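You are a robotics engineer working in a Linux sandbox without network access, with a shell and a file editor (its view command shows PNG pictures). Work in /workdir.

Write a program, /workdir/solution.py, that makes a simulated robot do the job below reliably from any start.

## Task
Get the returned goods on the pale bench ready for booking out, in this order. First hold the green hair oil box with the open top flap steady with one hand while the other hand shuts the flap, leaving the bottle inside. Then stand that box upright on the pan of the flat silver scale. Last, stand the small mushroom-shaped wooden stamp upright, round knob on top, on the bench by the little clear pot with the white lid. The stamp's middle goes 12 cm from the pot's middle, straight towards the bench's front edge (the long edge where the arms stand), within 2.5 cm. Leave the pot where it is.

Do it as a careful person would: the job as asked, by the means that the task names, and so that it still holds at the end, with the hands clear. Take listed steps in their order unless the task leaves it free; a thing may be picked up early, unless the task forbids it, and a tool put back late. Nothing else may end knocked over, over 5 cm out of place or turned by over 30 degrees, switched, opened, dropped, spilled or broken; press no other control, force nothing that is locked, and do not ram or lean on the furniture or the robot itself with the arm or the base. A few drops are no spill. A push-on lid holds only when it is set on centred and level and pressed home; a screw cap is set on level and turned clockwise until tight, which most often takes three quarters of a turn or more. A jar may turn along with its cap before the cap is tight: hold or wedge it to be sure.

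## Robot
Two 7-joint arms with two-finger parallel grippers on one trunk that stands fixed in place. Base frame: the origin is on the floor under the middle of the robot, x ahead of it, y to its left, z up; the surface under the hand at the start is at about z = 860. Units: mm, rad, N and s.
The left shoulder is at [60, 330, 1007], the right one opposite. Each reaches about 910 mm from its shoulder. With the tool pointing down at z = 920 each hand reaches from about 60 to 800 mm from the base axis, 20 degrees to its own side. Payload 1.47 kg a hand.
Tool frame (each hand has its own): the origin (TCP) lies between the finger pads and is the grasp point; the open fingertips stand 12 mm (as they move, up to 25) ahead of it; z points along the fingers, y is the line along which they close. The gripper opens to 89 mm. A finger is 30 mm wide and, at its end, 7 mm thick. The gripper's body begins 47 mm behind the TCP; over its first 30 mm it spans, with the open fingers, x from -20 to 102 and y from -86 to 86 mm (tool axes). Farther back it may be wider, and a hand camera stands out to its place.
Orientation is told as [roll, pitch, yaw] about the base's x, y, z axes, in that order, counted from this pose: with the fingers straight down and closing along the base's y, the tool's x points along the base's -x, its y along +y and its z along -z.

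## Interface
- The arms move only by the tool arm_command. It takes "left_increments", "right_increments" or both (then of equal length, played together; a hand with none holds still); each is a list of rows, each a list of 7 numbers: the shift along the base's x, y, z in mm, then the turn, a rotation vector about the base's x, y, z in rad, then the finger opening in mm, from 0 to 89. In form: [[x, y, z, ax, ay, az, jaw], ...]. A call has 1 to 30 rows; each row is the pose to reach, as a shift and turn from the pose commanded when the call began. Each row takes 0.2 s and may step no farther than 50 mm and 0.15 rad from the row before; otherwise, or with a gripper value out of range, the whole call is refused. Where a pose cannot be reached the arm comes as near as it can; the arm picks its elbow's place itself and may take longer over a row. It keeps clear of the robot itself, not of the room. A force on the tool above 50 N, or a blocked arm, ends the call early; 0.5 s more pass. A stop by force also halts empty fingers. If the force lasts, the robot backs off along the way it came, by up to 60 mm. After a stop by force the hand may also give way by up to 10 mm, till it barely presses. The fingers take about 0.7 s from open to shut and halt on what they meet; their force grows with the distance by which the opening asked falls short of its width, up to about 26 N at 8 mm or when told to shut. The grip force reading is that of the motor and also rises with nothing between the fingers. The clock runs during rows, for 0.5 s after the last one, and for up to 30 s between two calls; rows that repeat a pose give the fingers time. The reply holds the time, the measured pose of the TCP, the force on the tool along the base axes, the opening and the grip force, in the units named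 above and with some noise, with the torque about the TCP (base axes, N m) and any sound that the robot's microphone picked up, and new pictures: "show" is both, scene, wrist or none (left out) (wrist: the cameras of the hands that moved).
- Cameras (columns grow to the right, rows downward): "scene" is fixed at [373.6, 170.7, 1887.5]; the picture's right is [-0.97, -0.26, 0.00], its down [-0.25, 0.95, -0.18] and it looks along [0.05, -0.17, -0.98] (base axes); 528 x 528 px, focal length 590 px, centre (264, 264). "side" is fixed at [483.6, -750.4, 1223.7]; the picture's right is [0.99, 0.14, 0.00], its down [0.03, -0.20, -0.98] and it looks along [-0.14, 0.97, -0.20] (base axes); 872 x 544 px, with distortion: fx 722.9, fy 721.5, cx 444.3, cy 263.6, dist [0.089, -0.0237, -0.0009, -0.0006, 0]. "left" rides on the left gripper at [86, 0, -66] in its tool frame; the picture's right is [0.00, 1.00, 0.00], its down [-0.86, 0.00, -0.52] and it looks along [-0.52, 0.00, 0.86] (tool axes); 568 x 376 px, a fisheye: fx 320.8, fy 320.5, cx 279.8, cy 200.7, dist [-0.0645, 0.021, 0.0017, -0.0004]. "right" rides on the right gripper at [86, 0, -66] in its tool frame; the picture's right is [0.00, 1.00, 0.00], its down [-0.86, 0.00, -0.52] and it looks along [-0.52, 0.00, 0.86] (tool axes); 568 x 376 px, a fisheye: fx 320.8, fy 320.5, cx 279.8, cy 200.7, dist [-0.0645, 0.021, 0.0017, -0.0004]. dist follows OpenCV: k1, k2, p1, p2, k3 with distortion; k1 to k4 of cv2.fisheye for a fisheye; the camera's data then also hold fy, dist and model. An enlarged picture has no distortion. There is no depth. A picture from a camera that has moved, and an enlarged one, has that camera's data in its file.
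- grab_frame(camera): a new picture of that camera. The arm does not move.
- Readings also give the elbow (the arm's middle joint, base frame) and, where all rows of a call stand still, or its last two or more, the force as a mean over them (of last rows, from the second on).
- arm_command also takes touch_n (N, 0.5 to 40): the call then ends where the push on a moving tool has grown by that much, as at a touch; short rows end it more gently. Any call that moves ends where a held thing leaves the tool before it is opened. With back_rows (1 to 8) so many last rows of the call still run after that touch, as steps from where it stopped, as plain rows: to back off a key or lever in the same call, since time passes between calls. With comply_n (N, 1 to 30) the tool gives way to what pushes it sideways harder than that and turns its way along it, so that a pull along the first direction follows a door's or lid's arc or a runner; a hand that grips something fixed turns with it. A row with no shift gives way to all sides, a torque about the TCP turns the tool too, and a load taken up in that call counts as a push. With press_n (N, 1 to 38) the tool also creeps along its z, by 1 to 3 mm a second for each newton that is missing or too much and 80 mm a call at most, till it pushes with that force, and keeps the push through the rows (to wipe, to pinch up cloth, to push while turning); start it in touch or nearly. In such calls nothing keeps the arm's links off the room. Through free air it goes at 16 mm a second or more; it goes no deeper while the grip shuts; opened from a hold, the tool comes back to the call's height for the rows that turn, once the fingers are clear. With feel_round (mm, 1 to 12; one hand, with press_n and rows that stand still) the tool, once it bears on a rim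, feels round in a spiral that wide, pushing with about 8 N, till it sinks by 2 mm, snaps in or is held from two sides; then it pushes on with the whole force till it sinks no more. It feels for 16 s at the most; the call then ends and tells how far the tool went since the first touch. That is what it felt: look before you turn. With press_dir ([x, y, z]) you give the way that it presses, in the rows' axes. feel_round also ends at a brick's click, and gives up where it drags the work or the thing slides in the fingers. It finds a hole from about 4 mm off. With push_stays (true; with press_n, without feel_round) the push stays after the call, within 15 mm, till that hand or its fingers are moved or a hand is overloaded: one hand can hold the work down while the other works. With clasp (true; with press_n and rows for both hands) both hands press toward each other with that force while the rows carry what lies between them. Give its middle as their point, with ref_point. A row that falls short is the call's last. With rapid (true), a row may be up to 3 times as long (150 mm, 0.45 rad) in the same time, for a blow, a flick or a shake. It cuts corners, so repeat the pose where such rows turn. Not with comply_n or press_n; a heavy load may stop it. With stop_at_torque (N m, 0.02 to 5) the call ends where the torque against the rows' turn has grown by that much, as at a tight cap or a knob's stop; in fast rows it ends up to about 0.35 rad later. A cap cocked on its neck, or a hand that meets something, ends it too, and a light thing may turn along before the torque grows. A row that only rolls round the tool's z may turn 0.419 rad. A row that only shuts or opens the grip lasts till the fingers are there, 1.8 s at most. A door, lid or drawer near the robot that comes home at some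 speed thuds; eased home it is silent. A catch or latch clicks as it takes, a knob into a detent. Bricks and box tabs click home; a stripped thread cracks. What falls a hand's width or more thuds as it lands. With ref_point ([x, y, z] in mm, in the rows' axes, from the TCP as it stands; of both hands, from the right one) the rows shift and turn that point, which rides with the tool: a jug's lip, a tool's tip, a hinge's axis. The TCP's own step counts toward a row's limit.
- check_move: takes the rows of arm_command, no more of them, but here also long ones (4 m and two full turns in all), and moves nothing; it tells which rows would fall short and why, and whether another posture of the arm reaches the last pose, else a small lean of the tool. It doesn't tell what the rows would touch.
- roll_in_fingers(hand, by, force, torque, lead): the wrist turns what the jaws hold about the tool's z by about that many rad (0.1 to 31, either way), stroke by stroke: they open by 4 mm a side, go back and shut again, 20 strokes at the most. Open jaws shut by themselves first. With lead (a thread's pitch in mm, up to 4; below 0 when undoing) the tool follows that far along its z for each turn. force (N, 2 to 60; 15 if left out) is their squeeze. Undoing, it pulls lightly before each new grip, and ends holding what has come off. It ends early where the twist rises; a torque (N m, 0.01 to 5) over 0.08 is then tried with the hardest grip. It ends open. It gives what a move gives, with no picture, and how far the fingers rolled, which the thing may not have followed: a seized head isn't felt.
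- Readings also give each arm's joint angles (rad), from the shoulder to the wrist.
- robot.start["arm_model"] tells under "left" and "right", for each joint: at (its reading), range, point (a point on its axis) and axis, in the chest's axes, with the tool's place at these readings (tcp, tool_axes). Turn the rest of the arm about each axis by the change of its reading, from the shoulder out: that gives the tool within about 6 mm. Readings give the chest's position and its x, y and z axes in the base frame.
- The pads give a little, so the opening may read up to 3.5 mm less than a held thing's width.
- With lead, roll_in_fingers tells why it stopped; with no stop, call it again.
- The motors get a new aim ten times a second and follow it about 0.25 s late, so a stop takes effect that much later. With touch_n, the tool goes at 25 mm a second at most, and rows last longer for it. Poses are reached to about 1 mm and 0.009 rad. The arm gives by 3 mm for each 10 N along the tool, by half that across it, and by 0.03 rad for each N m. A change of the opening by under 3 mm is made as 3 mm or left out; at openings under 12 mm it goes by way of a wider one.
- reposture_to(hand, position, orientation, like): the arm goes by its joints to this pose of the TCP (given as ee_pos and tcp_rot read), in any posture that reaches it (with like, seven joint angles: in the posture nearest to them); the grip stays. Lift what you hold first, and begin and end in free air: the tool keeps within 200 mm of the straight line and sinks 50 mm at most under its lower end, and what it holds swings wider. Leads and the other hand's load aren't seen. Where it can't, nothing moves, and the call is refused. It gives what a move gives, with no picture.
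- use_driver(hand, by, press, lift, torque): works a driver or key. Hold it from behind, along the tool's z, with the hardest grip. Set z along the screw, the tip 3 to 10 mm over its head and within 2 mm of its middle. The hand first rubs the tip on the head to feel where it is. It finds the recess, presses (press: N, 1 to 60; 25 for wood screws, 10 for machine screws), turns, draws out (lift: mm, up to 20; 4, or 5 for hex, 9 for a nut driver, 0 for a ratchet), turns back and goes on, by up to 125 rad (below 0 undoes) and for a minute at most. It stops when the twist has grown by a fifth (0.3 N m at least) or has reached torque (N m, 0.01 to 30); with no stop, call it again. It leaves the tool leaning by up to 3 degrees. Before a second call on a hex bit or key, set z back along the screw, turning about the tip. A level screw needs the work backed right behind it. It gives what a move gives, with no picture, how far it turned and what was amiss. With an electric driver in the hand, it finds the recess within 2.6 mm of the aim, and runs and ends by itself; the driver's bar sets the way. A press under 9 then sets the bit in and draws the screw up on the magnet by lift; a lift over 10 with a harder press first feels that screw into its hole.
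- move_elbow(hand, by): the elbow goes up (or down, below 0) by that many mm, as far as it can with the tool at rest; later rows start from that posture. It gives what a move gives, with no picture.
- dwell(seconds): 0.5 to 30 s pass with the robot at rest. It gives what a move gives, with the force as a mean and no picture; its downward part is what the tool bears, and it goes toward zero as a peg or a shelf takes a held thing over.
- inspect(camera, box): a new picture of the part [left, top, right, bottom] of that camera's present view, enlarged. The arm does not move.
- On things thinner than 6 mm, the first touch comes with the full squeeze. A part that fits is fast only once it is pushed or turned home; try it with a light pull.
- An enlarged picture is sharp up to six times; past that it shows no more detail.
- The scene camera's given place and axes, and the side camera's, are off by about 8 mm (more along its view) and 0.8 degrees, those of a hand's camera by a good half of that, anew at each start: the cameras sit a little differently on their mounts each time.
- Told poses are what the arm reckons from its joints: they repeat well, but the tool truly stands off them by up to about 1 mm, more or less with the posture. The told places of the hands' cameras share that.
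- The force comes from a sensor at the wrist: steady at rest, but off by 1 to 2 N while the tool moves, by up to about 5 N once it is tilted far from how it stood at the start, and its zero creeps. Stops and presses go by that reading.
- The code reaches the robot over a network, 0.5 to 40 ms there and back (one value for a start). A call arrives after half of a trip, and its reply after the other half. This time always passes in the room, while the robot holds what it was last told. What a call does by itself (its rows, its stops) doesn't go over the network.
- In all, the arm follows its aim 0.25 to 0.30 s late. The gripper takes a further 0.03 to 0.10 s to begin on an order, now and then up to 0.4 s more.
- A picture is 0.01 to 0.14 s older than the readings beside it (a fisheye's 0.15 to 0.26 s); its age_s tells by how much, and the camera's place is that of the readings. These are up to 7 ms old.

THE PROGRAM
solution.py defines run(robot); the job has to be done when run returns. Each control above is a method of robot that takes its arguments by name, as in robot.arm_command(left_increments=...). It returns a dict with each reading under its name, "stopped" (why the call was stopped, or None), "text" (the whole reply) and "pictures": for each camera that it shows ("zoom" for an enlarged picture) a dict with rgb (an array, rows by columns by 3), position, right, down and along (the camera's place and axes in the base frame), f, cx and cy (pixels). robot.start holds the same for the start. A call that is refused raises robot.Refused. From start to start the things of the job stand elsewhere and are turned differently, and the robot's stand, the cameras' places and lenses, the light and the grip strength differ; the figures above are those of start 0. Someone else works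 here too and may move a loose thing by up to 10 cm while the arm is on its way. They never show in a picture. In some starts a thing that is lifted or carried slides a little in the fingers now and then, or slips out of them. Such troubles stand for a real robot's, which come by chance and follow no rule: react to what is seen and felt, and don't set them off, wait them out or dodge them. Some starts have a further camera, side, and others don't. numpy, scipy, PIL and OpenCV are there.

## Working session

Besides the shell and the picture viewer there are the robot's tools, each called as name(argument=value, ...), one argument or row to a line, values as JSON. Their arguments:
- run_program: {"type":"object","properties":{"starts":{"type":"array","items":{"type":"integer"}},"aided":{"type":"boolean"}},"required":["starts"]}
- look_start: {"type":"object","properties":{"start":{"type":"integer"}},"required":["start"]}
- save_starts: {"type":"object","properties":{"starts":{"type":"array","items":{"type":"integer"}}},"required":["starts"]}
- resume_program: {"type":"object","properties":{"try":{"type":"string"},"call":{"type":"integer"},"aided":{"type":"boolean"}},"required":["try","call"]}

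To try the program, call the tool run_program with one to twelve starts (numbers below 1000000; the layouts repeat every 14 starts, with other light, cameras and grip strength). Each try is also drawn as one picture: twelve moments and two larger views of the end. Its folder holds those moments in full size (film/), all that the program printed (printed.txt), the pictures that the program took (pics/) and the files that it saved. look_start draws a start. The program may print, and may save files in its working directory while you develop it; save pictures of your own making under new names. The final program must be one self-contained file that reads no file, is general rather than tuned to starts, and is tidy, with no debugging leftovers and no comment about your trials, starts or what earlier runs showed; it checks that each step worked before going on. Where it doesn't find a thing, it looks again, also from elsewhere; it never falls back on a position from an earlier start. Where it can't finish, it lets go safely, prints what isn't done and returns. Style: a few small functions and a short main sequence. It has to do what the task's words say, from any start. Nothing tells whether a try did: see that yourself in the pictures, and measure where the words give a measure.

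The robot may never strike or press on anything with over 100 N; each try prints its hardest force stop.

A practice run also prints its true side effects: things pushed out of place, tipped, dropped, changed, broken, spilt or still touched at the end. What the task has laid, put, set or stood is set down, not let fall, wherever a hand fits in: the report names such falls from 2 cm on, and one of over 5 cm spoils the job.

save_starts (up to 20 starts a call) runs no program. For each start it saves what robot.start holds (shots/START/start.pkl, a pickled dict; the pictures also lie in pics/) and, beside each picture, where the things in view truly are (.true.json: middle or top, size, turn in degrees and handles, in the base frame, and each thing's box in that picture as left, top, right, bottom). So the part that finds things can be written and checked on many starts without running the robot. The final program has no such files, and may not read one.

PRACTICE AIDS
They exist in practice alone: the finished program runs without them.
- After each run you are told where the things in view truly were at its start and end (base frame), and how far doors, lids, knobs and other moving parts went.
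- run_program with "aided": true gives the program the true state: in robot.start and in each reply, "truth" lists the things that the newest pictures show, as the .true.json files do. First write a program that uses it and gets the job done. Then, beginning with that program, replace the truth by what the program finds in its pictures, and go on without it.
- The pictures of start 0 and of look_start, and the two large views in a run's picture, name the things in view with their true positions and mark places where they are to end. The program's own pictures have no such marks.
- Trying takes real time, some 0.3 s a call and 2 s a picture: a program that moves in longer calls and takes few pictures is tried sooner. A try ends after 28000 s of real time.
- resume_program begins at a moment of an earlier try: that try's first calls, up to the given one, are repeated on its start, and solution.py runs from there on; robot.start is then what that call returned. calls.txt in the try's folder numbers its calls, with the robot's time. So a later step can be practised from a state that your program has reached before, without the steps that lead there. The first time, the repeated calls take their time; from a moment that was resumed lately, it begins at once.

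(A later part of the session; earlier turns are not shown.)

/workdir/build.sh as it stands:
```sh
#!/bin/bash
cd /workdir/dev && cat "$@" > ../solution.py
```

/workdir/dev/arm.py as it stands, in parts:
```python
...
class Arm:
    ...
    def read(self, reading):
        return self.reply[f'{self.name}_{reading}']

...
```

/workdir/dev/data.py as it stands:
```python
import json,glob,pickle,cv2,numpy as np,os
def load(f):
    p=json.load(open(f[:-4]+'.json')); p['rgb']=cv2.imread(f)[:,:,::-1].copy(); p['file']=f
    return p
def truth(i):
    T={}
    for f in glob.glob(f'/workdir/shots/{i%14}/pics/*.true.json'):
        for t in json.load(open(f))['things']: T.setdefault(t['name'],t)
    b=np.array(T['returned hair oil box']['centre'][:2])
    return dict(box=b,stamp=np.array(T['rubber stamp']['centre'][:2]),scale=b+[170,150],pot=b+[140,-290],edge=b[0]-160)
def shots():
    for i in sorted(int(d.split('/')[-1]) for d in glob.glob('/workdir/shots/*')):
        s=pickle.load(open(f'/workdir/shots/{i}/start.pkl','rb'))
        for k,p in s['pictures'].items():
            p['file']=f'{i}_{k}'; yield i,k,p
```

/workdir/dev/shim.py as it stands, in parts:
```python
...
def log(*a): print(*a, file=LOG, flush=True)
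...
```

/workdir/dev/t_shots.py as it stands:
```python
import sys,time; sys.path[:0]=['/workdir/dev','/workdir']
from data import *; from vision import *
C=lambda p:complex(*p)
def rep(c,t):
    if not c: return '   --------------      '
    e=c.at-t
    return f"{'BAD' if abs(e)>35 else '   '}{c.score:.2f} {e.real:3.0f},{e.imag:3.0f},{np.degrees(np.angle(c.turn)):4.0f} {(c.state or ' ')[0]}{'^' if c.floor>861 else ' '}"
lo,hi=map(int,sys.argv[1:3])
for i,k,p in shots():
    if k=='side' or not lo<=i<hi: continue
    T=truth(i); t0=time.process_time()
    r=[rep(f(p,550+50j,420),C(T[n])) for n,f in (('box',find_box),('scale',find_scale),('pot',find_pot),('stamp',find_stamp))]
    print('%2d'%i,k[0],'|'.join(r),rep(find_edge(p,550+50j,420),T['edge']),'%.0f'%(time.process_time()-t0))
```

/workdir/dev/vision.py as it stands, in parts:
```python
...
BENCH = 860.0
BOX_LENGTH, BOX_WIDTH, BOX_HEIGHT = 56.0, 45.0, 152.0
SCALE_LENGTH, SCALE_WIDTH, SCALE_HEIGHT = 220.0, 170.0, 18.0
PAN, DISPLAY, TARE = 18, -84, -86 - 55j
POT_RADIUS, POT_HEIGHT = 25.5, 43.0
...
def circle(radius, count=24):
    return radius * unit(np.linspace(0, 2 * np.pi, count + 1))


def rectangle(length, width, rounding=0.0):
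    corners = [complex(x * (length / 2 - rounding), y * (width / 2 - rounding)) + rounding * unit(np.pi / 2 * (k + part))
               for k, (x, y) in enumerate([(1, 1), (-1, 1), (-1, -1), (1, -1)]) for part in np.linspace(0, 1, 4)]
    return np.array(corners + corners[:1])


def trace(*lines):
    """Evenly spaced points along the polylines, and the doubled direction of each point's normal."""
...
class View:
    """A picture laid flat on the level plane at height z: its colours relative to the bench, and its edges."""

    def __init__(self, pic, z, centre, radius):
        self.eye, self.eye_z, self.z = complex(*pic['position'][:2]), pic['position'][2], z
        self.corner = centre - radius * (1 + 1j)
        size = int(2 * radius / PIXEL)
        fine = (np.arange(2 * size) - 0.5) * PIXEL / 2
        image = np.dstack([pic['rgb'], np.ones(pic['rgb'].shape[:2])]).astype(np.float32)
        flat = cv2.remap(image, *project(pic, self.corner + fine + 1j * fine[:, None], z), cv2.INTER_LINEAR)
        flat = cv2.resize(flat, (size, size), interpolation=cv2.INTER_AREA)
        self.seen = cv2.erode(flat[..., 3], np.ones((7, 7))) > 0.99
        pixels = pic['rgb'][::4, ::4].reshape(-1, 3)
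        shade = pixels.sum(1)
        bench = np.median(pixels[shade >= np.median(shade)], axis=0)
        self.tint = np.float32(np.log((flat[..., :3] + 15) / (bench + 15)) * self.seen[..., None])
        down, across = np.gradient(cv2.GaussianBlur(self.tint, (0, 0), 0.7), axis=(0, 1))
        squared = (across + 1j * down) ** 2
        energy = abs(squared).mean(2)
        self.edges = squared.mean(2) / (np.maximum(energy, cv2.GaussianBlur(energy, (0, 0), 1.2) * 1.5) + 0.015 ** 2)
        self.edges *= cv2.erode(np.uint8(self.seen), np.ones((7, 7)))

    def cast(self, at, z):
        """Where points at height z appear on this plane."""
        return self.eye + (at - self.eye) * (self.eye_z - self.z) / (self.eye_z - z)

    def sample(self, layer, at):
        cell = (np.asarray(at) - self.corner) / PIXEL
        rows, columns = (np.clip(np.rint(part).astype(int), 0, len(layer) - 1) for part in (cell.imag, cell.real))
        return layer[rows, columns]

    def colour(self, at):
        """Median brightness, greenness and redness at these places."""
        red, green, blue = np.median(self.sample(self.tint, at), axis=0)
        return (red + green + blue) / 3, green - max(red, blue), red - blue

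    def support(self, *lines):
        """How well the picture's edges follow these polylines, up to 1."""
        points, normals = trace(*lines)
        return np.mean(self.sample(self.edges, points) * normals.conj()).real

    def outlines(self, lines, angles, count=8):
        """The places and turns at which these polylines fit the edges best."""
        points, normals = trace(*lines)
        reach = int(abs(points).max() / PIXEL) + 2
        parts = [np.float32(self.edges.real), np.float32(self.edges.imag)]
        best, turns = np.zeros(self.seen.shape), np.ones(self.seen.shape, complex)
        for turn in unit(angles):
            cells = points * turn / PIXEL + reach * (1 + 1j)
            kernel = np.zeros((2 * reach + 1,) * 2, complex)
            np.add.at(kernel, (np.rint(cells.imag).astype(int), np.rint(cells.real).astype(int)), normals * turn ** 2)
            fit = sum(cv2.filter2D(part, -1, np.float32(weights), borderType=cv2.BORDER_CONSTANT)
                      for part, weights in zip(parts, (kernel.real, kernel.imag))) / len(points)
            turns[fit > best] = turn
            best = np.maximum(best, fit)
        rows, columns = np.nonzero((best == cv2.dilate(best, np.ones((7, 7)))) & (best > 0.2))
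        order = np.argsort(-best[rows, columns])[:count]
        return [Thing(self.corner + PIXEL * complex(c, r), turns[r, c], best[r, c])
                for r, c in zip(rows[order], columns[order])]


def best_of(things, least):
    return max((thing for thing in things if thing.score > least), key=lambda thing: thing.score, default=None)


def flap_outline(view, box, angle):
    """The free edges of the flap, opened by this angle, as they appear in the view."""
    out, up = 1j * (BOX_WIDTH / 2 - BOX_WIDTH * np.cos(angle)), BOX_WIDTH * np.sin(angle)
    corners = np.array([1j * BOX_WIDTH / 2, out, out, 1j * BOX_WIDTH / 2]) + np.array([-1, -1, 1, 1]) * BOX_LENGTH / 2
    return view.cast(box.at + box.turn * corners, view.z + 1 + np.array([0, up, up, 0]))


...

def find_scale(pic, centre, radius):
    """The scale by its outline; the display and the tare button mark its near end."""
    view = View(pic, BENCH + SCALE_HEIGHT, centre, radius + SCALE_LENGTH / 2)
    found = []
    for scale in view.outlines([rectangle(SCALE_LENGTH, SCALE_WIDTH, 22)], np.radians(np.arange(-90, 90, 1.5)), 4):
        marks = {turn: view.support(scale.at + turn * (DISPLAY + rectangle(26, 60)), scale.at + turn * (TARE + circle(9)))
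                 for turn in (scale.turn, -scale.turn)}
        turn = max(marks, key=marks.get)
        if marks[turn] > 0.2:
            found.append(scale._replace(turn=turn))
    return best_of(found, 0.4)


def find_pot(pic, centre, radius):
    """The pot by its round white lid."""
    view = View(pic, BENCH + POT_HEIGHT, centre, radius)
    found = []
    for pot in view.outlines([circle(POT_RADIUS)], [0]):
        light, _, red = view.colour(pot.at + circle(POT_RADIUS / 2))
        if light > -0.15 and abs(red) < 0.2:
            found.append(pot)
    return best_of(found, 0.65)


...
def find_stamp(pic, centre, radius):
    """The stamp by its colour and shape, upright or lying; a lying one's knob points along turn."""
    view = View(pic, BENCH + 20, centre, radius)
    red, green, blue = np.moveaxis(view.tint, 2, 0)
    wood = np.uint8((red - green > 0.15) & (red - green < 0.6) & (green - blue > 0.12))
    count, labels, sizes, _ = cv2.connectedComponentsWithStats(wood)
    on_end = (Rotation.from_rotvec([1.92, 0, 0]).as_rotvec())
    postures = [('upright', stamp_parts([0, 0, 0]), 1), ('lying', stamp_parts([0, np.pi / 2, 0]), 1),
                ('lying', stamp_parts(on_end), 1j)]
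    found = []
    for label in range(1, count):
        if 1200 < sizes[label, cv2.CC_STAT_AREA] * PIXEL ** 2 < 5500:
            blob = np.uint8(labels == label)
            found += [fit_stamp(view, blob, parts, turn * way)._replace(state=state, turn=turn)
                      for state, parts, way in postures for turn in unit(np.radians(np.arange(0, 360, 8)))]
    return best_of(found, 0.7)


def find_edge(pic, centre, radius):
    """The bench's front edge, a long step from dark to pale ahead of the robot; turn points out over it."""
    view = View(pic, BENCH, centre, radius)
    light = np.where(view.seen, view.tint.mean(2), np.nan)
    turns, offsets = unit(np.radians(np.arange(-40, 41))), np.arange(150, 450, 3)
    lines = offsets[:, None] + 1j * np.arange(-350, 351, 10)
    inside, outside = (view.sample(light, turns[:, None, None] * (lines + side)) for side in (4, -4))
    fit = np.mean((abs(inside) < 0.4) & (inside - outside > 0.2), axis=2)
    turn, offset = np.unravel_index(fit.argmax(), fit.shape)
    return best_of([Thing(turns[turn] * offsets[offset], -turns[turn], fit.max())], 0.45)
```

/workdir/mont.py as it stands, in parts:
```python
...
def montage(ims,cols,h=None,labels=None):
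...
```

View /workdir/v/m.png

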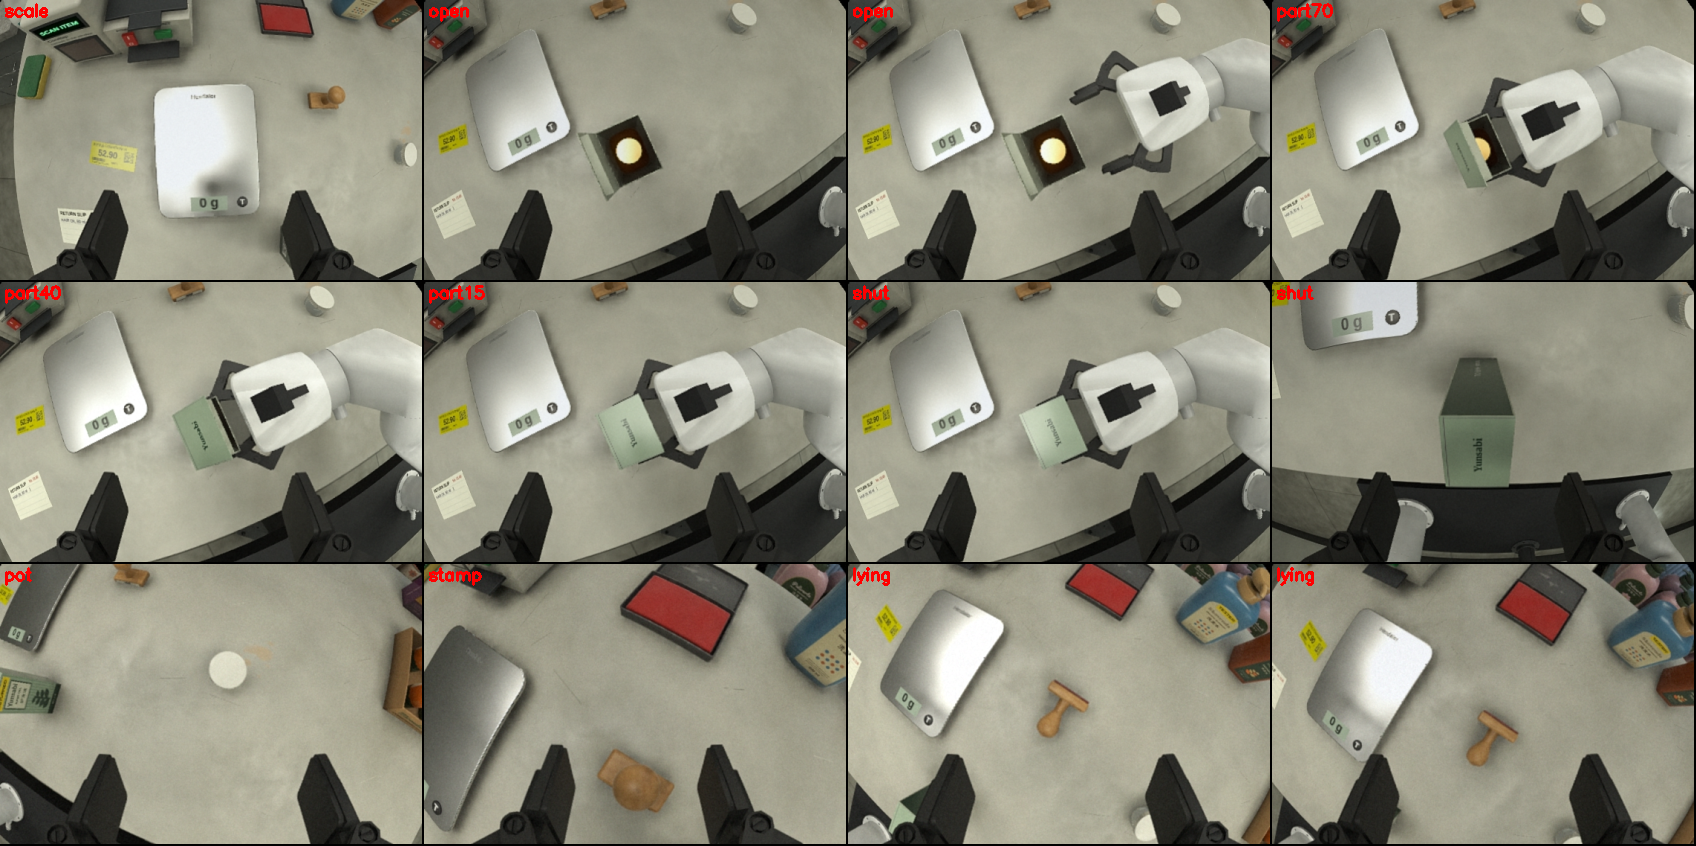

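```bash
cd /workdir && python3 - <<'E'
s=open('dev/vision.py').read()
a=s.index('def flap_outline'); b=s.index('def find_scale')
s=s[:a]+'''def flap_evidence(view, box):
    """How clearly edges apart from the box's rim outline a raised flap that is hinged at 1j * box.turn."""
    rim = trace(box.at + box.turn * rectangle(BOX_LENGTH, BOX_WIDTH))[0]
    evidence = []
    for angle in np.radians(np.arange(20, 140, 2)):
        raised = BOX_WIDTH * np.array([0, 1, 1, 0])
        corners = BOX_LENGTH / 2 * np.array([-1, -1, 1, 1]) + 1j * (BOX_WIDTH / 2 - raised * np.cos(angle))
        points, normals = trace(view.cast(box.at + box.turn * corners, view.z + raised * np.sin(angle)))
        apart = abs(points[:, None] - rim).min(1) > 3.5
        evidence.append(np.mean(apart * ((view.sample(view.edges, points) * normals.conj()).real - 0.2)))
    return max(evidence)


def find_box(pic, centre, radius, floor=BENCH):
    """The box by its top: dark round a bright cap when open, green when shut. An open one's hinge is at 1j * turn."""
    view = View(pic, floor + BOX_HEIGHT, centre, radius + BOX_LENGTH)
    margin = trace(rectangle(BOX_LENGTH - 9, BOX_WIDTH - 9))[0]
    found = []
    for box in view.outlines([rectangle(BOX_LENGTH, BOX_WIDTH)], np.radians(np.arange(-90, 90, 3)), 60):
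        dark = np.mean(view.sample(view.tint, box.at + box.turn * margin).mean(1) < -0.9)
        green = view.colour(box.at + box.turn * margin)[1]
        cap, _, gold = view.colour(view.cast(box.at + circle(7), view.z - 8))
        if dark > 0.4 and (gold > 0.25 or cap > 0):
            found.append(box._replace(state='open', score=box.score + 0.1))
        elif green > 0.06:
            found.append(box._replace(state='shut' if dark < 0.15 else 'ajar'))
    box = best_of(found, 0.5)
    if DEBUG and box: print('   ev', np.round([flap_evidence(view, box._replace(turn=box.turn * way)) for way in (1, -1)], 2), sorted((round(f.score, 2) for f in found if abs(f.at - box.at) > 8), reverse=True)[:1], end='')
    return box and max((box._replace(turn=box.turn * way, floor=floor) for way in (1, -1)),
                       key=lambda way: flap_evidence(view, way))


DEBUG = False
'''+s[b:]
open('dev/vision.py','w').write(s)
E
cat > dev/t_close.py <<'E'
import sys,time; sys.path[:0]=['/workdir/dev','/workdir']
from data import *; import vision; from vision import *
vision.DEBUG=True
def rep(c,t):
    if not c: return '--'
    e=c.at-t
    return f"{'BAD' if abs(e)>20 else ''}{c.score:.2f} {e.real:.0f},{e.imag:.0f},{np.degrees(np.angle(c.turn)):.0f} {c.state or ''}"
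for d in sys.argv[1:]:
    print(d)
    for p in pickle.load(open(d+'/shots.pkl','rb')):
        T=p['truth']; xy=lambda n:complex(*T[n].get('centre',T[n].get('top'))[:2])
        b=xy('returned hair oil box'); tag=p['tag']
        if tag=='scale': r=rep(find_scale(p,b+170+150j,150),b+170+150j)
        elif tag=='pot': r=rep(find_pot(p,b+140-290j,150),b+140-290j)
        elif tag in('stamp','lying','scene'): k=complex(*T['rubber stamp']['handles'][0][:2]); r=rep(find_stamp(p,k,150),k)
        else: r=rep(find_box(p,b,150),b)
        print('  ',tag,r)
E
python3 dev/t_close.py runs/013_start12?
```

```text
runs/013_start120
   scale --
   ev [0.42 0.17] []   open 0.61 4,2,0 open
   ev [0.27 0.17] [np.float64(0.56)]   open 0.72 2,6,3 open
   ev [0.27 0.17] [np.float64(0.51)]   open 0.74 2,6,3 open
   ev [0.27 0.25] [np.float64(0.72)]   open 0.77 -2,6,-3 open
   part70 --
   part70 --
   part40 --
   ev [0.27 0.37] [np.float64(0.44)]   part40 0.50 2,4,180 shut
   part15 --
   part15 --
   shut --
   shut --
   ev [-0.05 -0.05] [np.float64(0.32)]   shut 0.63 2,2,180 shut
   pot 0.91 6,-2,0 
   stamp 0.90 6,-1,-176 upright
   stamp 0.96 4,-1,0 upright
   lying 0.84 7,2,176 lying
   lying 0.85 6,-3,-176 lying
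   scene 0.84 -5,3,-176 lying
runs/013_start121
   scale 0.84 -4,0,0 
   ev [0.59 0.13] [np.float64(0.67)]   open 0.80 -4,0,0 open
   ev [0.42 0.08] []   open 0.87 -4,0,0 open
   ev [0.43 0.14] []   open 0.86 -4,0,0 open
   ev [0.23 0.2 ] [np.float64(0.62)]   open 0.69 -2,4,6 open
   part70 --
   part70 --
   ev [0.27 0.35] [np.float64(0.46)]   part40 0.51 -6,0,180 ajar
   ev [0.27 0.35] [np.float64(0.46)]   part40 0.51 -6,0,180 ajar
   part15 --
   part15 --
   ev [0.09 0.36] [np.float64(0.46)]   shut 0.74 -6,0,180 shut
   shut --
   ev [-0.06 -0.05] []   shut 0.76 -6,-2,180 shut
   pot 0.93 -6,2,0 
   stamp 0.85 -4,-0,176 upright
runs/013_start122
   scale --
   ev [0.63 0.13] [np.float64(0.6)]   open 0.64 8,-2,0 open
   ev [0.31 0.18] [np.float64(0.55)]   open 0.75 6,2,-3 open
   ev [0.34 0.17] []   open 0.74 8,2,3 open
   ev [0.29 0.27] [np.float64(0.66)]   open 0.81 4,2,-3 open
   part70 --
   part70 --
   part40 --
   part40 --
   part15 --
   part15 --
   ev [0.05 0.42] []   shut 0.63 4,-2,180 shut
   shut --
   shut --
   pot 0.94 0,2,0 
   stamp 0.82 1,4,-176 upright
   stamp 0.84 3,4,176 upright
   scene 0.89 12,-11,0 upright
```

```bash
cd /workdir && cat > /tmp/a.py <<'E'
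import sys,time; sys.path[:0]=['/workdir/dev','/workdir']
from data import *; import vision; from vision import *; from mont import montage
ims=[]
def show(v,k):
    a=np.clip(128*np.exp(v.tint[:,:,::-1]),0,255).astype(np.uint8)
    e=cv2.cvtColor(np.dstack([(np.angle(v.edges)%(2*np.pi))/np.pi*90,np.full(v.seen.shape,255),np.clip(abs(v.edges)*255,0,255)]).astype(np.uint8),cv2.COLOR_HSV2BGR)
    ims.extend(cv2.resize(x[::-1],(270,270),interpolation=cv2.INTER_NEAREST) for x in (a,e))
for d in ('120','121','122'):
    S=pickle.load(open(f'runs/013_start{d}/shots.pkl','rb'))
    T=S[0]['truth']; b=complex(*T['returned hair oil box']['centre'][:2])
    v=View(S[0],878,b+170+150j,140); show(v,2)
    c=v.outlines([rectangle(220,170,22)],np.radians(np.arange(-90,90,1.5)),4)[0]
    print(d,'scale %.2f'%c.score,c.at-b-170-150j,[round(v.support(c.at+t*(DISPLAY+rectangle(26,60))),2) for t in (c.turn,-c.turn)],[round(v.support(c.at+t*(TARE+circle(9))),2) for t in (c.turn,-c.turn)])
    for i in (2,12):
        v=View(S[i],1012,b,60); show(v,4)
        for c in v.outlines([rectangle(56,45)],np.radians(np.arange(-90,90,3)),2):
            print('   ',S[i]['tag'],'%.2f'%c.score,c.at-b,np.round(v.colour(c.at+c.turn*trace(rectangle(47,36))[0]),2))
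cv2.imwrite('v/m.png',montage(ims,6))
E
python3 /tmp/a.py
```

```text
120 scale 0.58 (-6+0j) [np.float64(0.28), np.float64(0.09)] [np.float64(-0.14), np.float64(0.01)]
    open 0.62 (2+6j) [-1.12  0.    0.05]
    open 0.46 (-2-6j) [-1.25 -0.19  0.32]
    shut 0.54 2j [ 0.01  0.04 -0.04]
    shut 0.26 (6+32j) [ 0.04 -0.02 -0.02]
121 scale 0.84 (-4+0j) [np.float64(0.41), np.float64(0.03)] [np.float64(0.92), np.float64(-0.02)]
    open 0.77 (-4+0j) [-1.33 -0.02  0.07]
    open 0.27 (46+6j) [ 0.02 -0.01 -0.  ]
    shut 0.60 (-6+0j) [-0.05  0.06 -0.03]
    shut 0.31 (-6+18j) [-0.1   0.02  0.  ]
122 scale 0.53 (12+0j) [np.float64(-0.01), np.float64(0.02)] [np.float64(0.26), np.float64(-0.01)]
    open 0.65 (6+2j) [-1.33 -0.05  0.12]
    open 0.45 (2-10j) [-1.37 -0.19  0.31]
    shut 0.60 (10-2j) [-0.05  0.03 -0.04]
    shut 0.26 (10-22j) [-0.11  0.02 -0.01]
```

View /workdir/v/m.png

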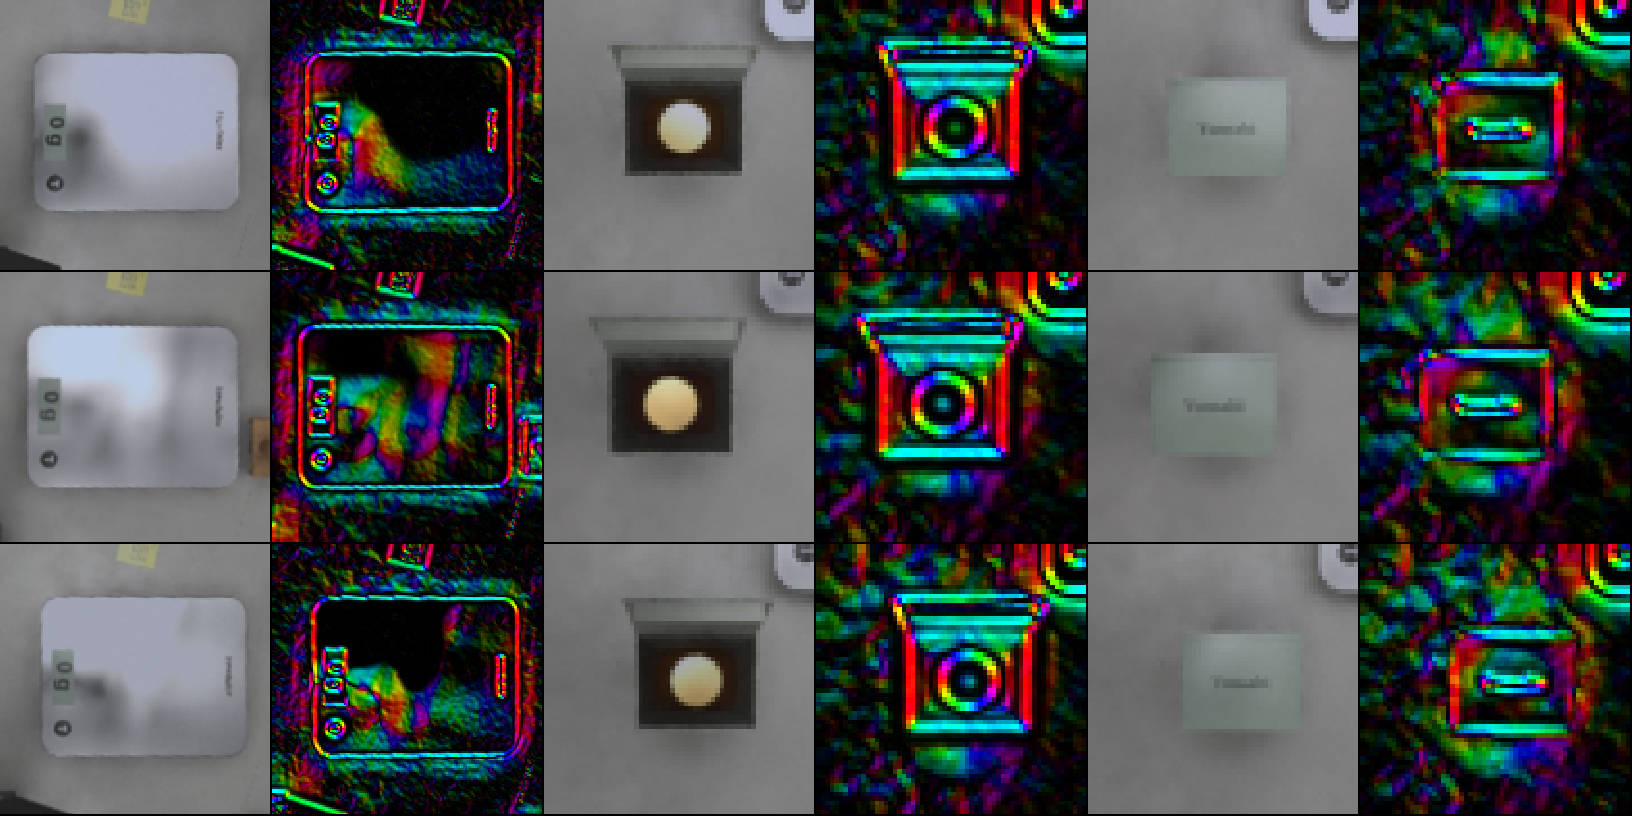

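```bash
cd /workdir && python3 - <<'E'
s=open('dev/vision.py').read()
s=s.replace('''        self.tint = np.float32(np.log((flat[..., :3] + 15) / (bench + 15)) * self.seen[..., None])
        down, across = np.gradient(cv2.GaussianBlur(self.tint, (0, 0), 0.7), axis=(0, 1))
        squared = (across + 1j * down) ** 2
        energy = abs(squared).mean(2)
        self.edges = squared.mean(2) / (np.maximum(energy, cv2.GaussianBlur(energy, (0, 0), 1.2) * 1.5) + 0.015 ** 2)
''','''        self.red, self.green, self.blue = np.moveaxis(np.log((flat[..., :3] + 15) / (bench + 15)), 2, 0) * self.seen
        self.light = (self.red + self.green + self.blue) / 3
        self.greenness, self.redness = self.green - (self.red + self.blue) / 2, self.red - self.blue
        layers = cv2.GaussianBlur(np.dstack([self.light, 2.5 * self.greenness, self.redness]), (0, 0), blur)
        down, across = np.gradient(layers, axis=(0, 1))
        squared = (across + 1j * down) ** 2
        energy = abs(squared).sum(2)
        nearby = 1.5 * cv2.GaussianBlur(energy, (0, 0), 1.7 * blur)
        self.edges = squared.sum(2) / (np.maximum(energy, nearby) + (0.01 / blur) ** 2)
''').replace("def __init__(self, pic, z, centre, radius):","def __init__(self, pic, z, centre, radius, blur=0.7):")
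a=s.index('    def colour(self'); b=s.index('    def outlines(')
s=s[:a]+'''    def median(self, layer, at):
        return np.median(self.sample(layer, at))

    def support(self, points, normals):
        """How well the picture's edges follow each point of a traced line, up to 1."""
        return (self.sample(self.edges, points) * normals.conj()).real

'''+s[b:]
s=s.replace("((view.sample(view.edges, points) * normals.conj()).real - 0.2)","(view.support(points, normals) - 0.2)")
s=s.replace('''        dark = np.mean(view.sample(view.tint, box.at + box.turn * margin).mean(1) < -0.9)
        green = view.colour(box.at + box.turn * margin)[1]
        cap, _, gold = view.colour(view.cast(box.at + circle(7), view.z - 8))
        if dark > 0.4 and (gold > 0.25 or cap > 0):
            found.append(box._replace(state='open', score=box.score + 0.1))
        elif green > 0.06:
''','''        inside, cap = box.at + box.turn * margin, view.cast(box.at + circle(7), view.z - 8)
        dark = np.mean(view.sample(view.light, inside) < -0.8)
        if dark > 0.4 and (view.median(view.redness, cap) > 0.25 or view.median(view.light, cap) > 0):
            found.append(box._replace(state='open', score=box.score + 0.1))
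        elif view.median(view.greenness, inside) > 0.03:
''')
s=s.replace("radius + SCALE_LENGTH / 2)","radius + SCALE_LENGTH / 2, blur=1.1)")
s=s.replace("rectangle(SCALE_LENGTH, SCALE_WIDTH, 22)], np.radians(np.arange(-90, 90, 1.5))","rectangle(SCALE_LENGTH - 4, SCALE_WIDTH - 4, 22)], np.radians(np.arange(-90, 90, 2))")
s=s.replace('''        marks = {turn: view.support(scale.at + turn * (DISPLAY + rectangle(26, 60)), scale.at + turn * (TARE + circle(9)))
                 for turn in (scale.turn, -scale.turn)}
''','''        marks = {}
        for turn in (scale.turn, -scale.turn):
            points, normals = trace(turn * (DISPLAY + rectangle(26, 60)), turn * (TARE + circle(9)))
            marks[turn] = max(view.support(scale.at + play + points, normals).mean() for play in [0, *circle(2.5, 8)])
        if DEBUG and scale.score > 0.4: print('   marks', np.round(list(marks.values()), 2), end='')
''')
s=s.replace('''        light, _, red = view.colour(pot.at + circle(POT_RADIUS / 2))
        if light > -0.15 and abs(red) < 0.2:
''','''        lid = pot.at + circle(POT_RADIUS / 2)
        if view.median(view.light, lid) > -0.15 and abs(view.median(view.redness, lid)) < 0.2:
''')
s=s.replace("    red, green, blue = np.moveaxis(view.tint, 2, 0)\n    wood = np.uint8((red - green > 0.15) & (red - green < 0.6) & (green - blue > 0.12))","    wood = np.uint8((abs(view.red - view.green - 0.38) < 0.23) & (view.green - view.blue > 0.12))")
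s=s.replace("view.tint.mean(2)","view.light")
s=s.replace("sorted((round(f.score, 2)","sorted((round(float(f.score), 2)")
open('dev/vision.py','w').write(s)
E
python3 dev/t_close.py runs/013_start12? | grep -v -E "stamp|lying|scene"; (python3 dev/t_shots.py 0 10 > /tmp/o1 2>&1 &  python3 dev/t_shots.py 10 20 > /tmp/o2 2>&1; wait); cat /tmp/o1 /tmp/o2 | grep -v " r " | tr -s ' ' | cut -d'|' -f1-3
```

```text
runs/013_start120
   marks [0.53 0.14]   marks [0.01 0.25]   scale 0.73 -4,2,0 
   ev [0.44 0.16] [0.54]   open 0.61 4,2,0 open
   ev [0.33 0.17] [0.57]   open 0.72 0,6,-3 open
   ev [0.23 0.15] [0.51]   open 0.73 2,6,3 open
   ev [0.3  0.25] [0.72]   open 0.75 -2,6,-3 open
   ev [0.37 0.38] [0.36]   part70 0.50 -2,4,180 ajar
   ev [0.36 0.38] [0.34]   part70 0.51 -2,4,180 ajar
   ev [0.27 0.37] [0.45]   part40 0.59 2,4,180 ajar
   ev [0.27 0.37] [0.44]   part40 0.58 2,4,180 ajar
   ev [0.26 0.41] [0.48]   part15 0.70 2,2,180 shut
   ev [0.26 0.41] [0.48]   part15 0.69 2,2,180 shut
   ev [0.24 0.38] [0.33]   shut 0.69 -2,2,180 shut
   ev [0.24 0.11] [0.33]   shut 0.74 0,2,0 shut
   ev [-0.05 -0.04] [0.32]   shut 0.65 2,2,180 shut
   pot 0.91 6,-2,0 
runs/013_start121
   marks [0.68 0.12]   marks [0.26 0.2 ]   marks [-0.1  0.4]   marks [0.2  0.15]   scale 0.93 -4,0,0 
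   ev [0.59 0.13] [0.66]   open 0.79 -4,0,0 open
   ev [0.45 0.08] [0.33]   open 0.86 -4,0,0 open
   ev [0.47 0.14] [0.49]   open 0.85 -4,0,0 open
   ev [0.2 0.2] [0.63]   open 0.68 -2,4,6 open
   ev [0.33 0.35] [0.47]   part70 0.56 -2,2,180 ajar
   ev [0.33 0.34] [0.46]   part70 0.57 -2,2,180 ajar
   ev [0.28 0.35] [0.46]   part40 0.59 -6,0,180 ajar
   ev [0.28 0.35] [0.46]   part40 0.59 -6,0,180 ajar
   ev [0.09 0.34] [0.46]   part15 0.77 -6,0,180 shut
   ev [0.07 0.34] [0.46]   part15 0.77 -6,0,180 shut
   ev [0.09 0.36] [0.46]   shut 0.80 -6,0,180 shut
   ev [0.06 0.07] [0.37]   shut 0.83 -6,0,180 shut
   ev [-0.04 -0.05] [0.49]   shut 0.77 -6,-2,0 shut
   pot 0.93 -6,2,0 
runs/013_start122
   marks [0.64 0.09]   marks [-0.04  0.31]   marks [-0.05  0.18]   marks [-0.04  0.22]   scale 0.79 8,2,0 
   ev [0.64 0.14] [0.61]   open 0.63 8,-2,0 open
   ev [0.37 0.16] [0.56]   open 0.74 6,2,-3 open
   ev [0.38 0.15] [0.39]   open 0.73 8,2,3 open
   ev [0.35 0.27] [0.66]   open 0.80 4,2,-3 open
   ev [0.3 0.4] [0.41]   part70 0.52 4,0,180 ajar
   ev [0.3 0.4] [0.4]   part70 0.53 4,0,180 ajar
   ev [0.29 0.4 ] [0.43]   part40 0.55 8,-2,180 ajar
   ev [0.29 0.41] [0.43]   part40 0.55 8,-2,180 ajar
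   ev [0.14 0.36] [0.38]   part15 0.76 8,-2,180 shut
   ev [0.14 0.36] [0.38]   part15 0.77 8,-2,180 shut
   ev [0.09 0.33] [0.37]   shut 0.70 8,-2,180 shut
   ev [0.06 0.1 ] [0.34]   shut 0.75 8,-2,180 shut
   ev [ 0.07 -0.  ] [0.36]   shut 0.50 10,2,0 shut
   pot 0.93 0,2,0 
 0 s 0.77 8, 12, 0 o | 0.86 12, 10, 0 | 0.91 6, 8, 0 
 0 l 0.62 -2, 2, 0 o | 0.81 -6, 0, 0 | 0.91 -4, 0, 0 
 1 s 0.62 0,-20, 0 o | 0.98 -2,-24, 0 | 0.95 -2,-20, 0 
 1 l 0.70 -6, 4, 0 o | 0.76 -6, 2, 0 | 0.89 -6, 12, 0 
 2 s 0.67 2, 12, 0 o | 0.96 2, 10, 0 | 0.96 0, 14, 0 
 2 l 0.76 -6, 8, 0 o | 0.64 -6, 4, 0 | 0.91 -4, 10, 0 
 3 s 0.74 -2, 6, 0 o | 0.94 -4, 4, 0 | 0.94 -2, 6, 0 
 3 l 0.64 2, 6, 0 o | 0.88 0, 2, 0 | 0.91 2, 8, 0 
 4 s 0.66 -2, -2, 0 o | 0.98 -6, -6, 0 | 0.90 -6, 2, 0 
 4 l 0.60 -2, 0, 3 o | 0.70 -4, -4, 0 | 0.88 2, -4, 0 
 5 s BAD0.67 360,-64,-177 o | 0.98 -14,-14, 0 | 0.92 -10,-12, 0 
 5 l 0.56 8, -4, -3 a | 0.71 2, -4, 0 | 0.83 10,-12, 0 
 6 s 0.71 2, 0, 180 o | 0.61 4, -2, 0 | 0.91 2, -4, 0 
 6 l 0.68 -2, 2, 0 o | 0.79 -4, 0, 0 | 0.95 -2, 2, 0 
 7 s 0.87 10, 10, 0 o | 0.61 14, 14, 2 | 0.92 16, 8, 0 
 7 l 0.67 -8, 2, 0 o | 0.71 -8, 0, 0 | 0.90 -8, 4, 0 
 8 s 0.64 10, 6, -3 o | 0.84 4, 0, 0 | -------------- 
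 8 l 0.77 -4, -2, 0 o | 0.71 -4, -2, 0 | 0.89 -2, -2, 0 
 9 s 0.85 -2, -6, 0 o | 0.62 0, -4, 2 | 0.92 2, -8, 0 
 9 l 0.69 6, -4, -3 o | 0.64 0, -4, 0 | 0.86 4,-10, 0 
10 s 0.79 -4, -2, 180 o | 0.81 -4, 0, 0 | 0.90 -4, -2, 0 
10 l 0.61 -6, 6, 0 o | 0.76 -8, 4, 0 | 0.91 -8, 10, 0 
11 s BAD0.66 360, 28, 0 o | 0.96 -12, 8, 0 | 0.87 -10, 10, 0 
11 l 0.64 -2, 4, 3 o | 0.64 0, 0, 0 | 0.83 2, 4, 0 
12 s BAD0.69 370,-42, 180 o | 0.98 2, -8, 0 | 0.91 0, -2, 0 
12 l 0.75 2, 2, 0 o | 0.70 -2, 2, 0 | 0.92 0, 4, 0 
13 s BAD0.69 374,-58, 180 o | 0.87 4, 8, 0 | 0.89 4, 10, 0 
13 l 0.61 0, -4, -3 a | 0.70 -2, -4, 0 | 0.89 -2,-10, 0 
14 s 0.68 -6, -8, 0 o | 0.97 -10,-12, 0 | 0.87 -6, -4, 0 
14 l 0.68 8, -8, 0 o | 0.56 6, -6, 2 | 0.85 12,-12, 0 
15 s 0.72 16, -4, 0 o | 0.85 14, -4, 0 | 0.93 16, -2, 0 
15 l 0.63 0, -2, 0 o | 0.59 0, -4, 0 | 0.87 2, -8, 0 
16 s 0.69 6,-14, 0 o | 0.98 6,-18, 0 | 0.91 2,-14, 0 
16 l 0.76 -4, 2, 0 o | 0.64 -4, 2, 2 | 0.93 -2, 4, 0 
17 s 0.94 4, 12, 0 o | 0.47 4, 14, 0 | 0.84 6, 6, 0 
17 l 0.60 -4, 2, 0 o | 0.84 -10, 0, 0 | 0.92 -8, 8, 0 
18 s 0.73 -8, -2, 3 o | 0.96 -6, -8, 0 | 0.91 -8, -8, 0 
18 l 0.71 8, 4, 0 o | 0.56 6, 4, 2 | 0.88 10, 2, 0 
19 s 0.82 -6, -6, 0 o | 0.96 -6, -6, 0 | 0.92 -6, -6, 0 
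19 l 0.70 -10, 2, 0 o | 0.82 -10, -4, 0 | 0.88 -12, 4, 0 
```

```bash
cd /workdir && python3 - <<'E'
s=open('dev/vision.py').read()
s=s.replace('''        nearby = 1.5 * cv2.GaussianBlur(energy, (0, 0), 1.7 * blur)
        self.edges = squared.sum(2) / (np.maximum(energy, nearby) + (0.01 / blur) ** 2)
''','''        strongest = cv2.dilate(energy, np.ones((5, 5)))
        self.edges = squared.sum(2) / np.sqrt((energy + (0.01 / blur) ** 2) * (strongest + (0.01 / blur) ** 2))
''')
s=s.replace("(view.median(view.redness, cap) > 0.25 or view.median(view.light, cap) > 0)","(view.median(view.green - view.blue, cap) > 0.15 or view.median(view.light, cap) > 0)")
s=s.replace("best_of(found, 0.5)","best_of(found, 0.4)")
open('dev/vision.py','w').write(s)
E
python3 dev/t_close.py runs/013_start12? | grep -v -E "stamp|lying|scene|part"; (python3 dev/t_shots.py 0 10 > /tmp/o1 2>&1 &  python3 dev/t_shots.py 10 20 > /tmp/o2 2>&1; wait); cat /tmp/o1 /tmp/o2 | grep -v " r " | tr -s ' ' | cut -d'|' -f1-3 | paste - -
```

```text
runs/013_start120
   marks [0.51 0.13]   marks [0.02 0.22]   scale 0.70 -4,2,0 
   ev [0.36 0.15] [0.55]   open 0.58 4,2,0 open
   ev [0.26 0.16] [0.57]   open 0.70 2,6,3 open
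   ev [0.25 0.15] [0.52]   open 0.71 2,6,3 open
   ev [0.25 0.22] [0.69]   open 0.72 -2,6,-3 open
   ev [0.21 0.32] [0.41]   shut 0.60 -2,2,180 shut
   ev [0.22 0.09] [0.3]   shut 0.69 0,2,0 shut
   ev [-0.05 -0.05] [0.29]   shut 0.59 2,2,0 shut
   pot 0.83 6,-2,0 
runs/013_start121
   marks [0.64 0.1 ]   marks [0.24 0.17]   marks [0.17 0.17]   marks [-0.11  0.34]   scale 0.83 -4,0,0 
   ev [0.53 0.15] [0.63]   open 0.75 -4,0,0 open
   ev [0.4 0.1] [0.3]   open 0.82 -4,0,0 open
   ev [0.41 0.1 ] [0.47]   open 0.80 -4,0,0 open
   ev [0.23 0.19] [0.61]   open 0.67 -2,4,6 open
   ev [0.05 0.31] [0.41]   shut 0.72 -6,0,180 shut
   ev [0.04 0.02] [0.34]   shut 0.77 -6,0,0 shut
   ev [-0.05 -0.04] [0.43]   shut 0.69 -6,-2,180 shut
   pot 0.83 -6,2,0 
runs/013_start122
   marks [0.51 0.15]   marks [-0.05  0.16]   marks [-0.05  0.21]   scale 0.74 6,2,0 
   ev [0.47 0.15] [0.52]   open 0.61 6,-2,0 open
   ev [0.32 0.17] [0.54]   open 0.72 6,2,-3 open
   ev [0.31 0.17] [0.38]   open 0.71 8,2,3 open
   ev [0.31 0.22] [0.65]   open 0.77 4,2,-3 open
   ev [0.06 0.3 ] [0.3]   shut 0.65 8,-2,180 shut
   ev [0.04 0.07] [0.3]   shut 0.70 8,-2,180 shut
   ev [ 0.06 -0.02] [0.33]   shut 0.48 10,2,0 shut
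   pot 0.84 0,2,0 
 0 s 0.75 8, 12, 0 o | 0.76 12, 10, -2 | 0.83 6, 8, 0 	 0 l BAD0.62 346,346, -72 o | 0.71 -8, 0, 0 | 0.88 -4, 0, 0 
 1 s 0.57 0,-20, 0 o | 0.94 -2,-24, 0 | 0.87 -2,-20, 0 	 1 l 0.61 -6, 4, 0 o | 0.69 -6, 2, 0 | 0.86 -6, 12, 0 
 2 s 0.63 2, 12, 0 o | 0.88 2, 10, 0 | 0.88 0, 14, 0 	 2 l 0.68 -6, 8, 0 o | 0.61 -6, 4, 0 | 0.86 -4, 10, 0 
 3 s 0.70 -2, 6, 0 o | 0.84 -6, 2, 0 | 0.84 -2, 6, 0 	 3 l 0.58 2, 6, 0 o | 0.81 0, 0, 0 | 0.87 2, 8, 0 
 4 s 0.64 -2, 0, 177 o | 0.92 -6, -6, 0 | 0.82 -6, 2, 0 	 4 l 0.55 -2, 0, 3 o | 0.65 -4, -4, 0 | 0.85 2, -4, 0 
 5 s 0.62 -10,-12, 0 o | 0.92 -14,-14, 0 | 0.83 -10,-12, 0 	 5 l 0.62 8, -4, -3 o | 0.65 2, -4, 2 | 0.83 10,-12, 0 
 6 s 0.69 2, 0, 0 o | 0.57 4, -2, 0 | 0.82 2, -4, 0 	 6 l 0.64 -2, 2, 0 o | 0.72 -4, 0, 0 | 0.87 -2, 2, 0 
 7 s 0.82 10, 10, 0 o | 0.59 14, 14, 2 | 0.83 16, 8, 0 	 7 l 0.62 -8, 2, 0 o | 0.66 -8, -2, 0 | 0.83 -8, 4, 0 
 8 s 0.61 12, 6, 177 o | 0.79 4, 0, 0 | -------------- 	 8 l 0.67 -4, -2, 0 o | 0.63 -4, -2, 0 | 0.82 -2, -2, 0 
 9 s 0.77 -2, -6, 0 o | 0.56 0, -4, 2 | 0.84 2, -8, 0 	 9 l 0.65 6, -4, -3 o | 0.58 8, -4, 0 | 0.80 4, -8, 0 
10 s 0.75 -4, -2, 180 o | 0.73 -4, 0, 0 | 0.81 -4, -2, 0 	10 l 0.58 -6, 6, 0 o | 0.68 -8, 4, 0 | 0.84 -8, 10, 0 
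11 s 0.62 -10, 12, 3 o | 0.88 -12, 8, 0 | 0.80 -10, 10, 0 	11 l 0.60 -2, 4, 3 o | 0.62 0, 0, 0 | 0.86 2, 4, 0 
12 s 0.58 4, -6, 0 o | 0.91 2, -8, 0 | 0.82 0, -2, 0 	12 l 0.70 2, 2, 0 o | 0.63 -4, 2, 0 | 0.85 0, 4, 0 
13 s 0.64 4, 8, 0 o | 0.80 4, 8, 0 | 0.81 4, 10, 0 	13 l 0.57 0, -4, -3 a | 0.61 -2, -4, -2 | 0.82 -2,-10, 0 
14 s 0.62 -6, -8, 0 o | 0.89 -10,-12, 0 | 0.79 -6, -4, 0 	14 l 0.64 8, -8, 0 o | 0.53 6, 2, 0 | 0.84 12,-12, 0 
15 s 0.64 16, -4, 0 o | 0.77 14, -4, 0 | 0.86 16, -2, 0 	15 l 0.60 4, -2, 0 o | 0.53 8, -4, 0 | 0.82 2, -8, 0 
16 s 0.64 6,-14, 0 o | 0.93 6,-18, 0 | 0.82 2,-14, 0 	16 l 0.70 -4, 2, 0 o | 0.58 -4, 2, 2 | 0.87 -2, 4, 0 
17 s 0.84 4, 12, 0 o | 0.46 6, 12, 0 | 0.78 6, 6, 0 	17 l 0.54 -4, 2, 0 o | 0.79 -10, 0, 0 | 0.87 -8, 8, 0 
18 s 0.68 -8, -2, 3 o | 0.88 -6, -8, 0 | 0.83 -8, -8, 0 	18 l 0.68 8, 4, 0 o | 0.59 14, 10, 0 | 0.87 10, 2, 0 
19 s 0.73 -6, -6, 0 o | 0.84 -6, -6, 0 | 0.84 -6, -6, 0 	19 l 0.61 -10, 2, 0 o | 0.74 -12, -4, 0 | 0.80 -12, 4, 0 
```

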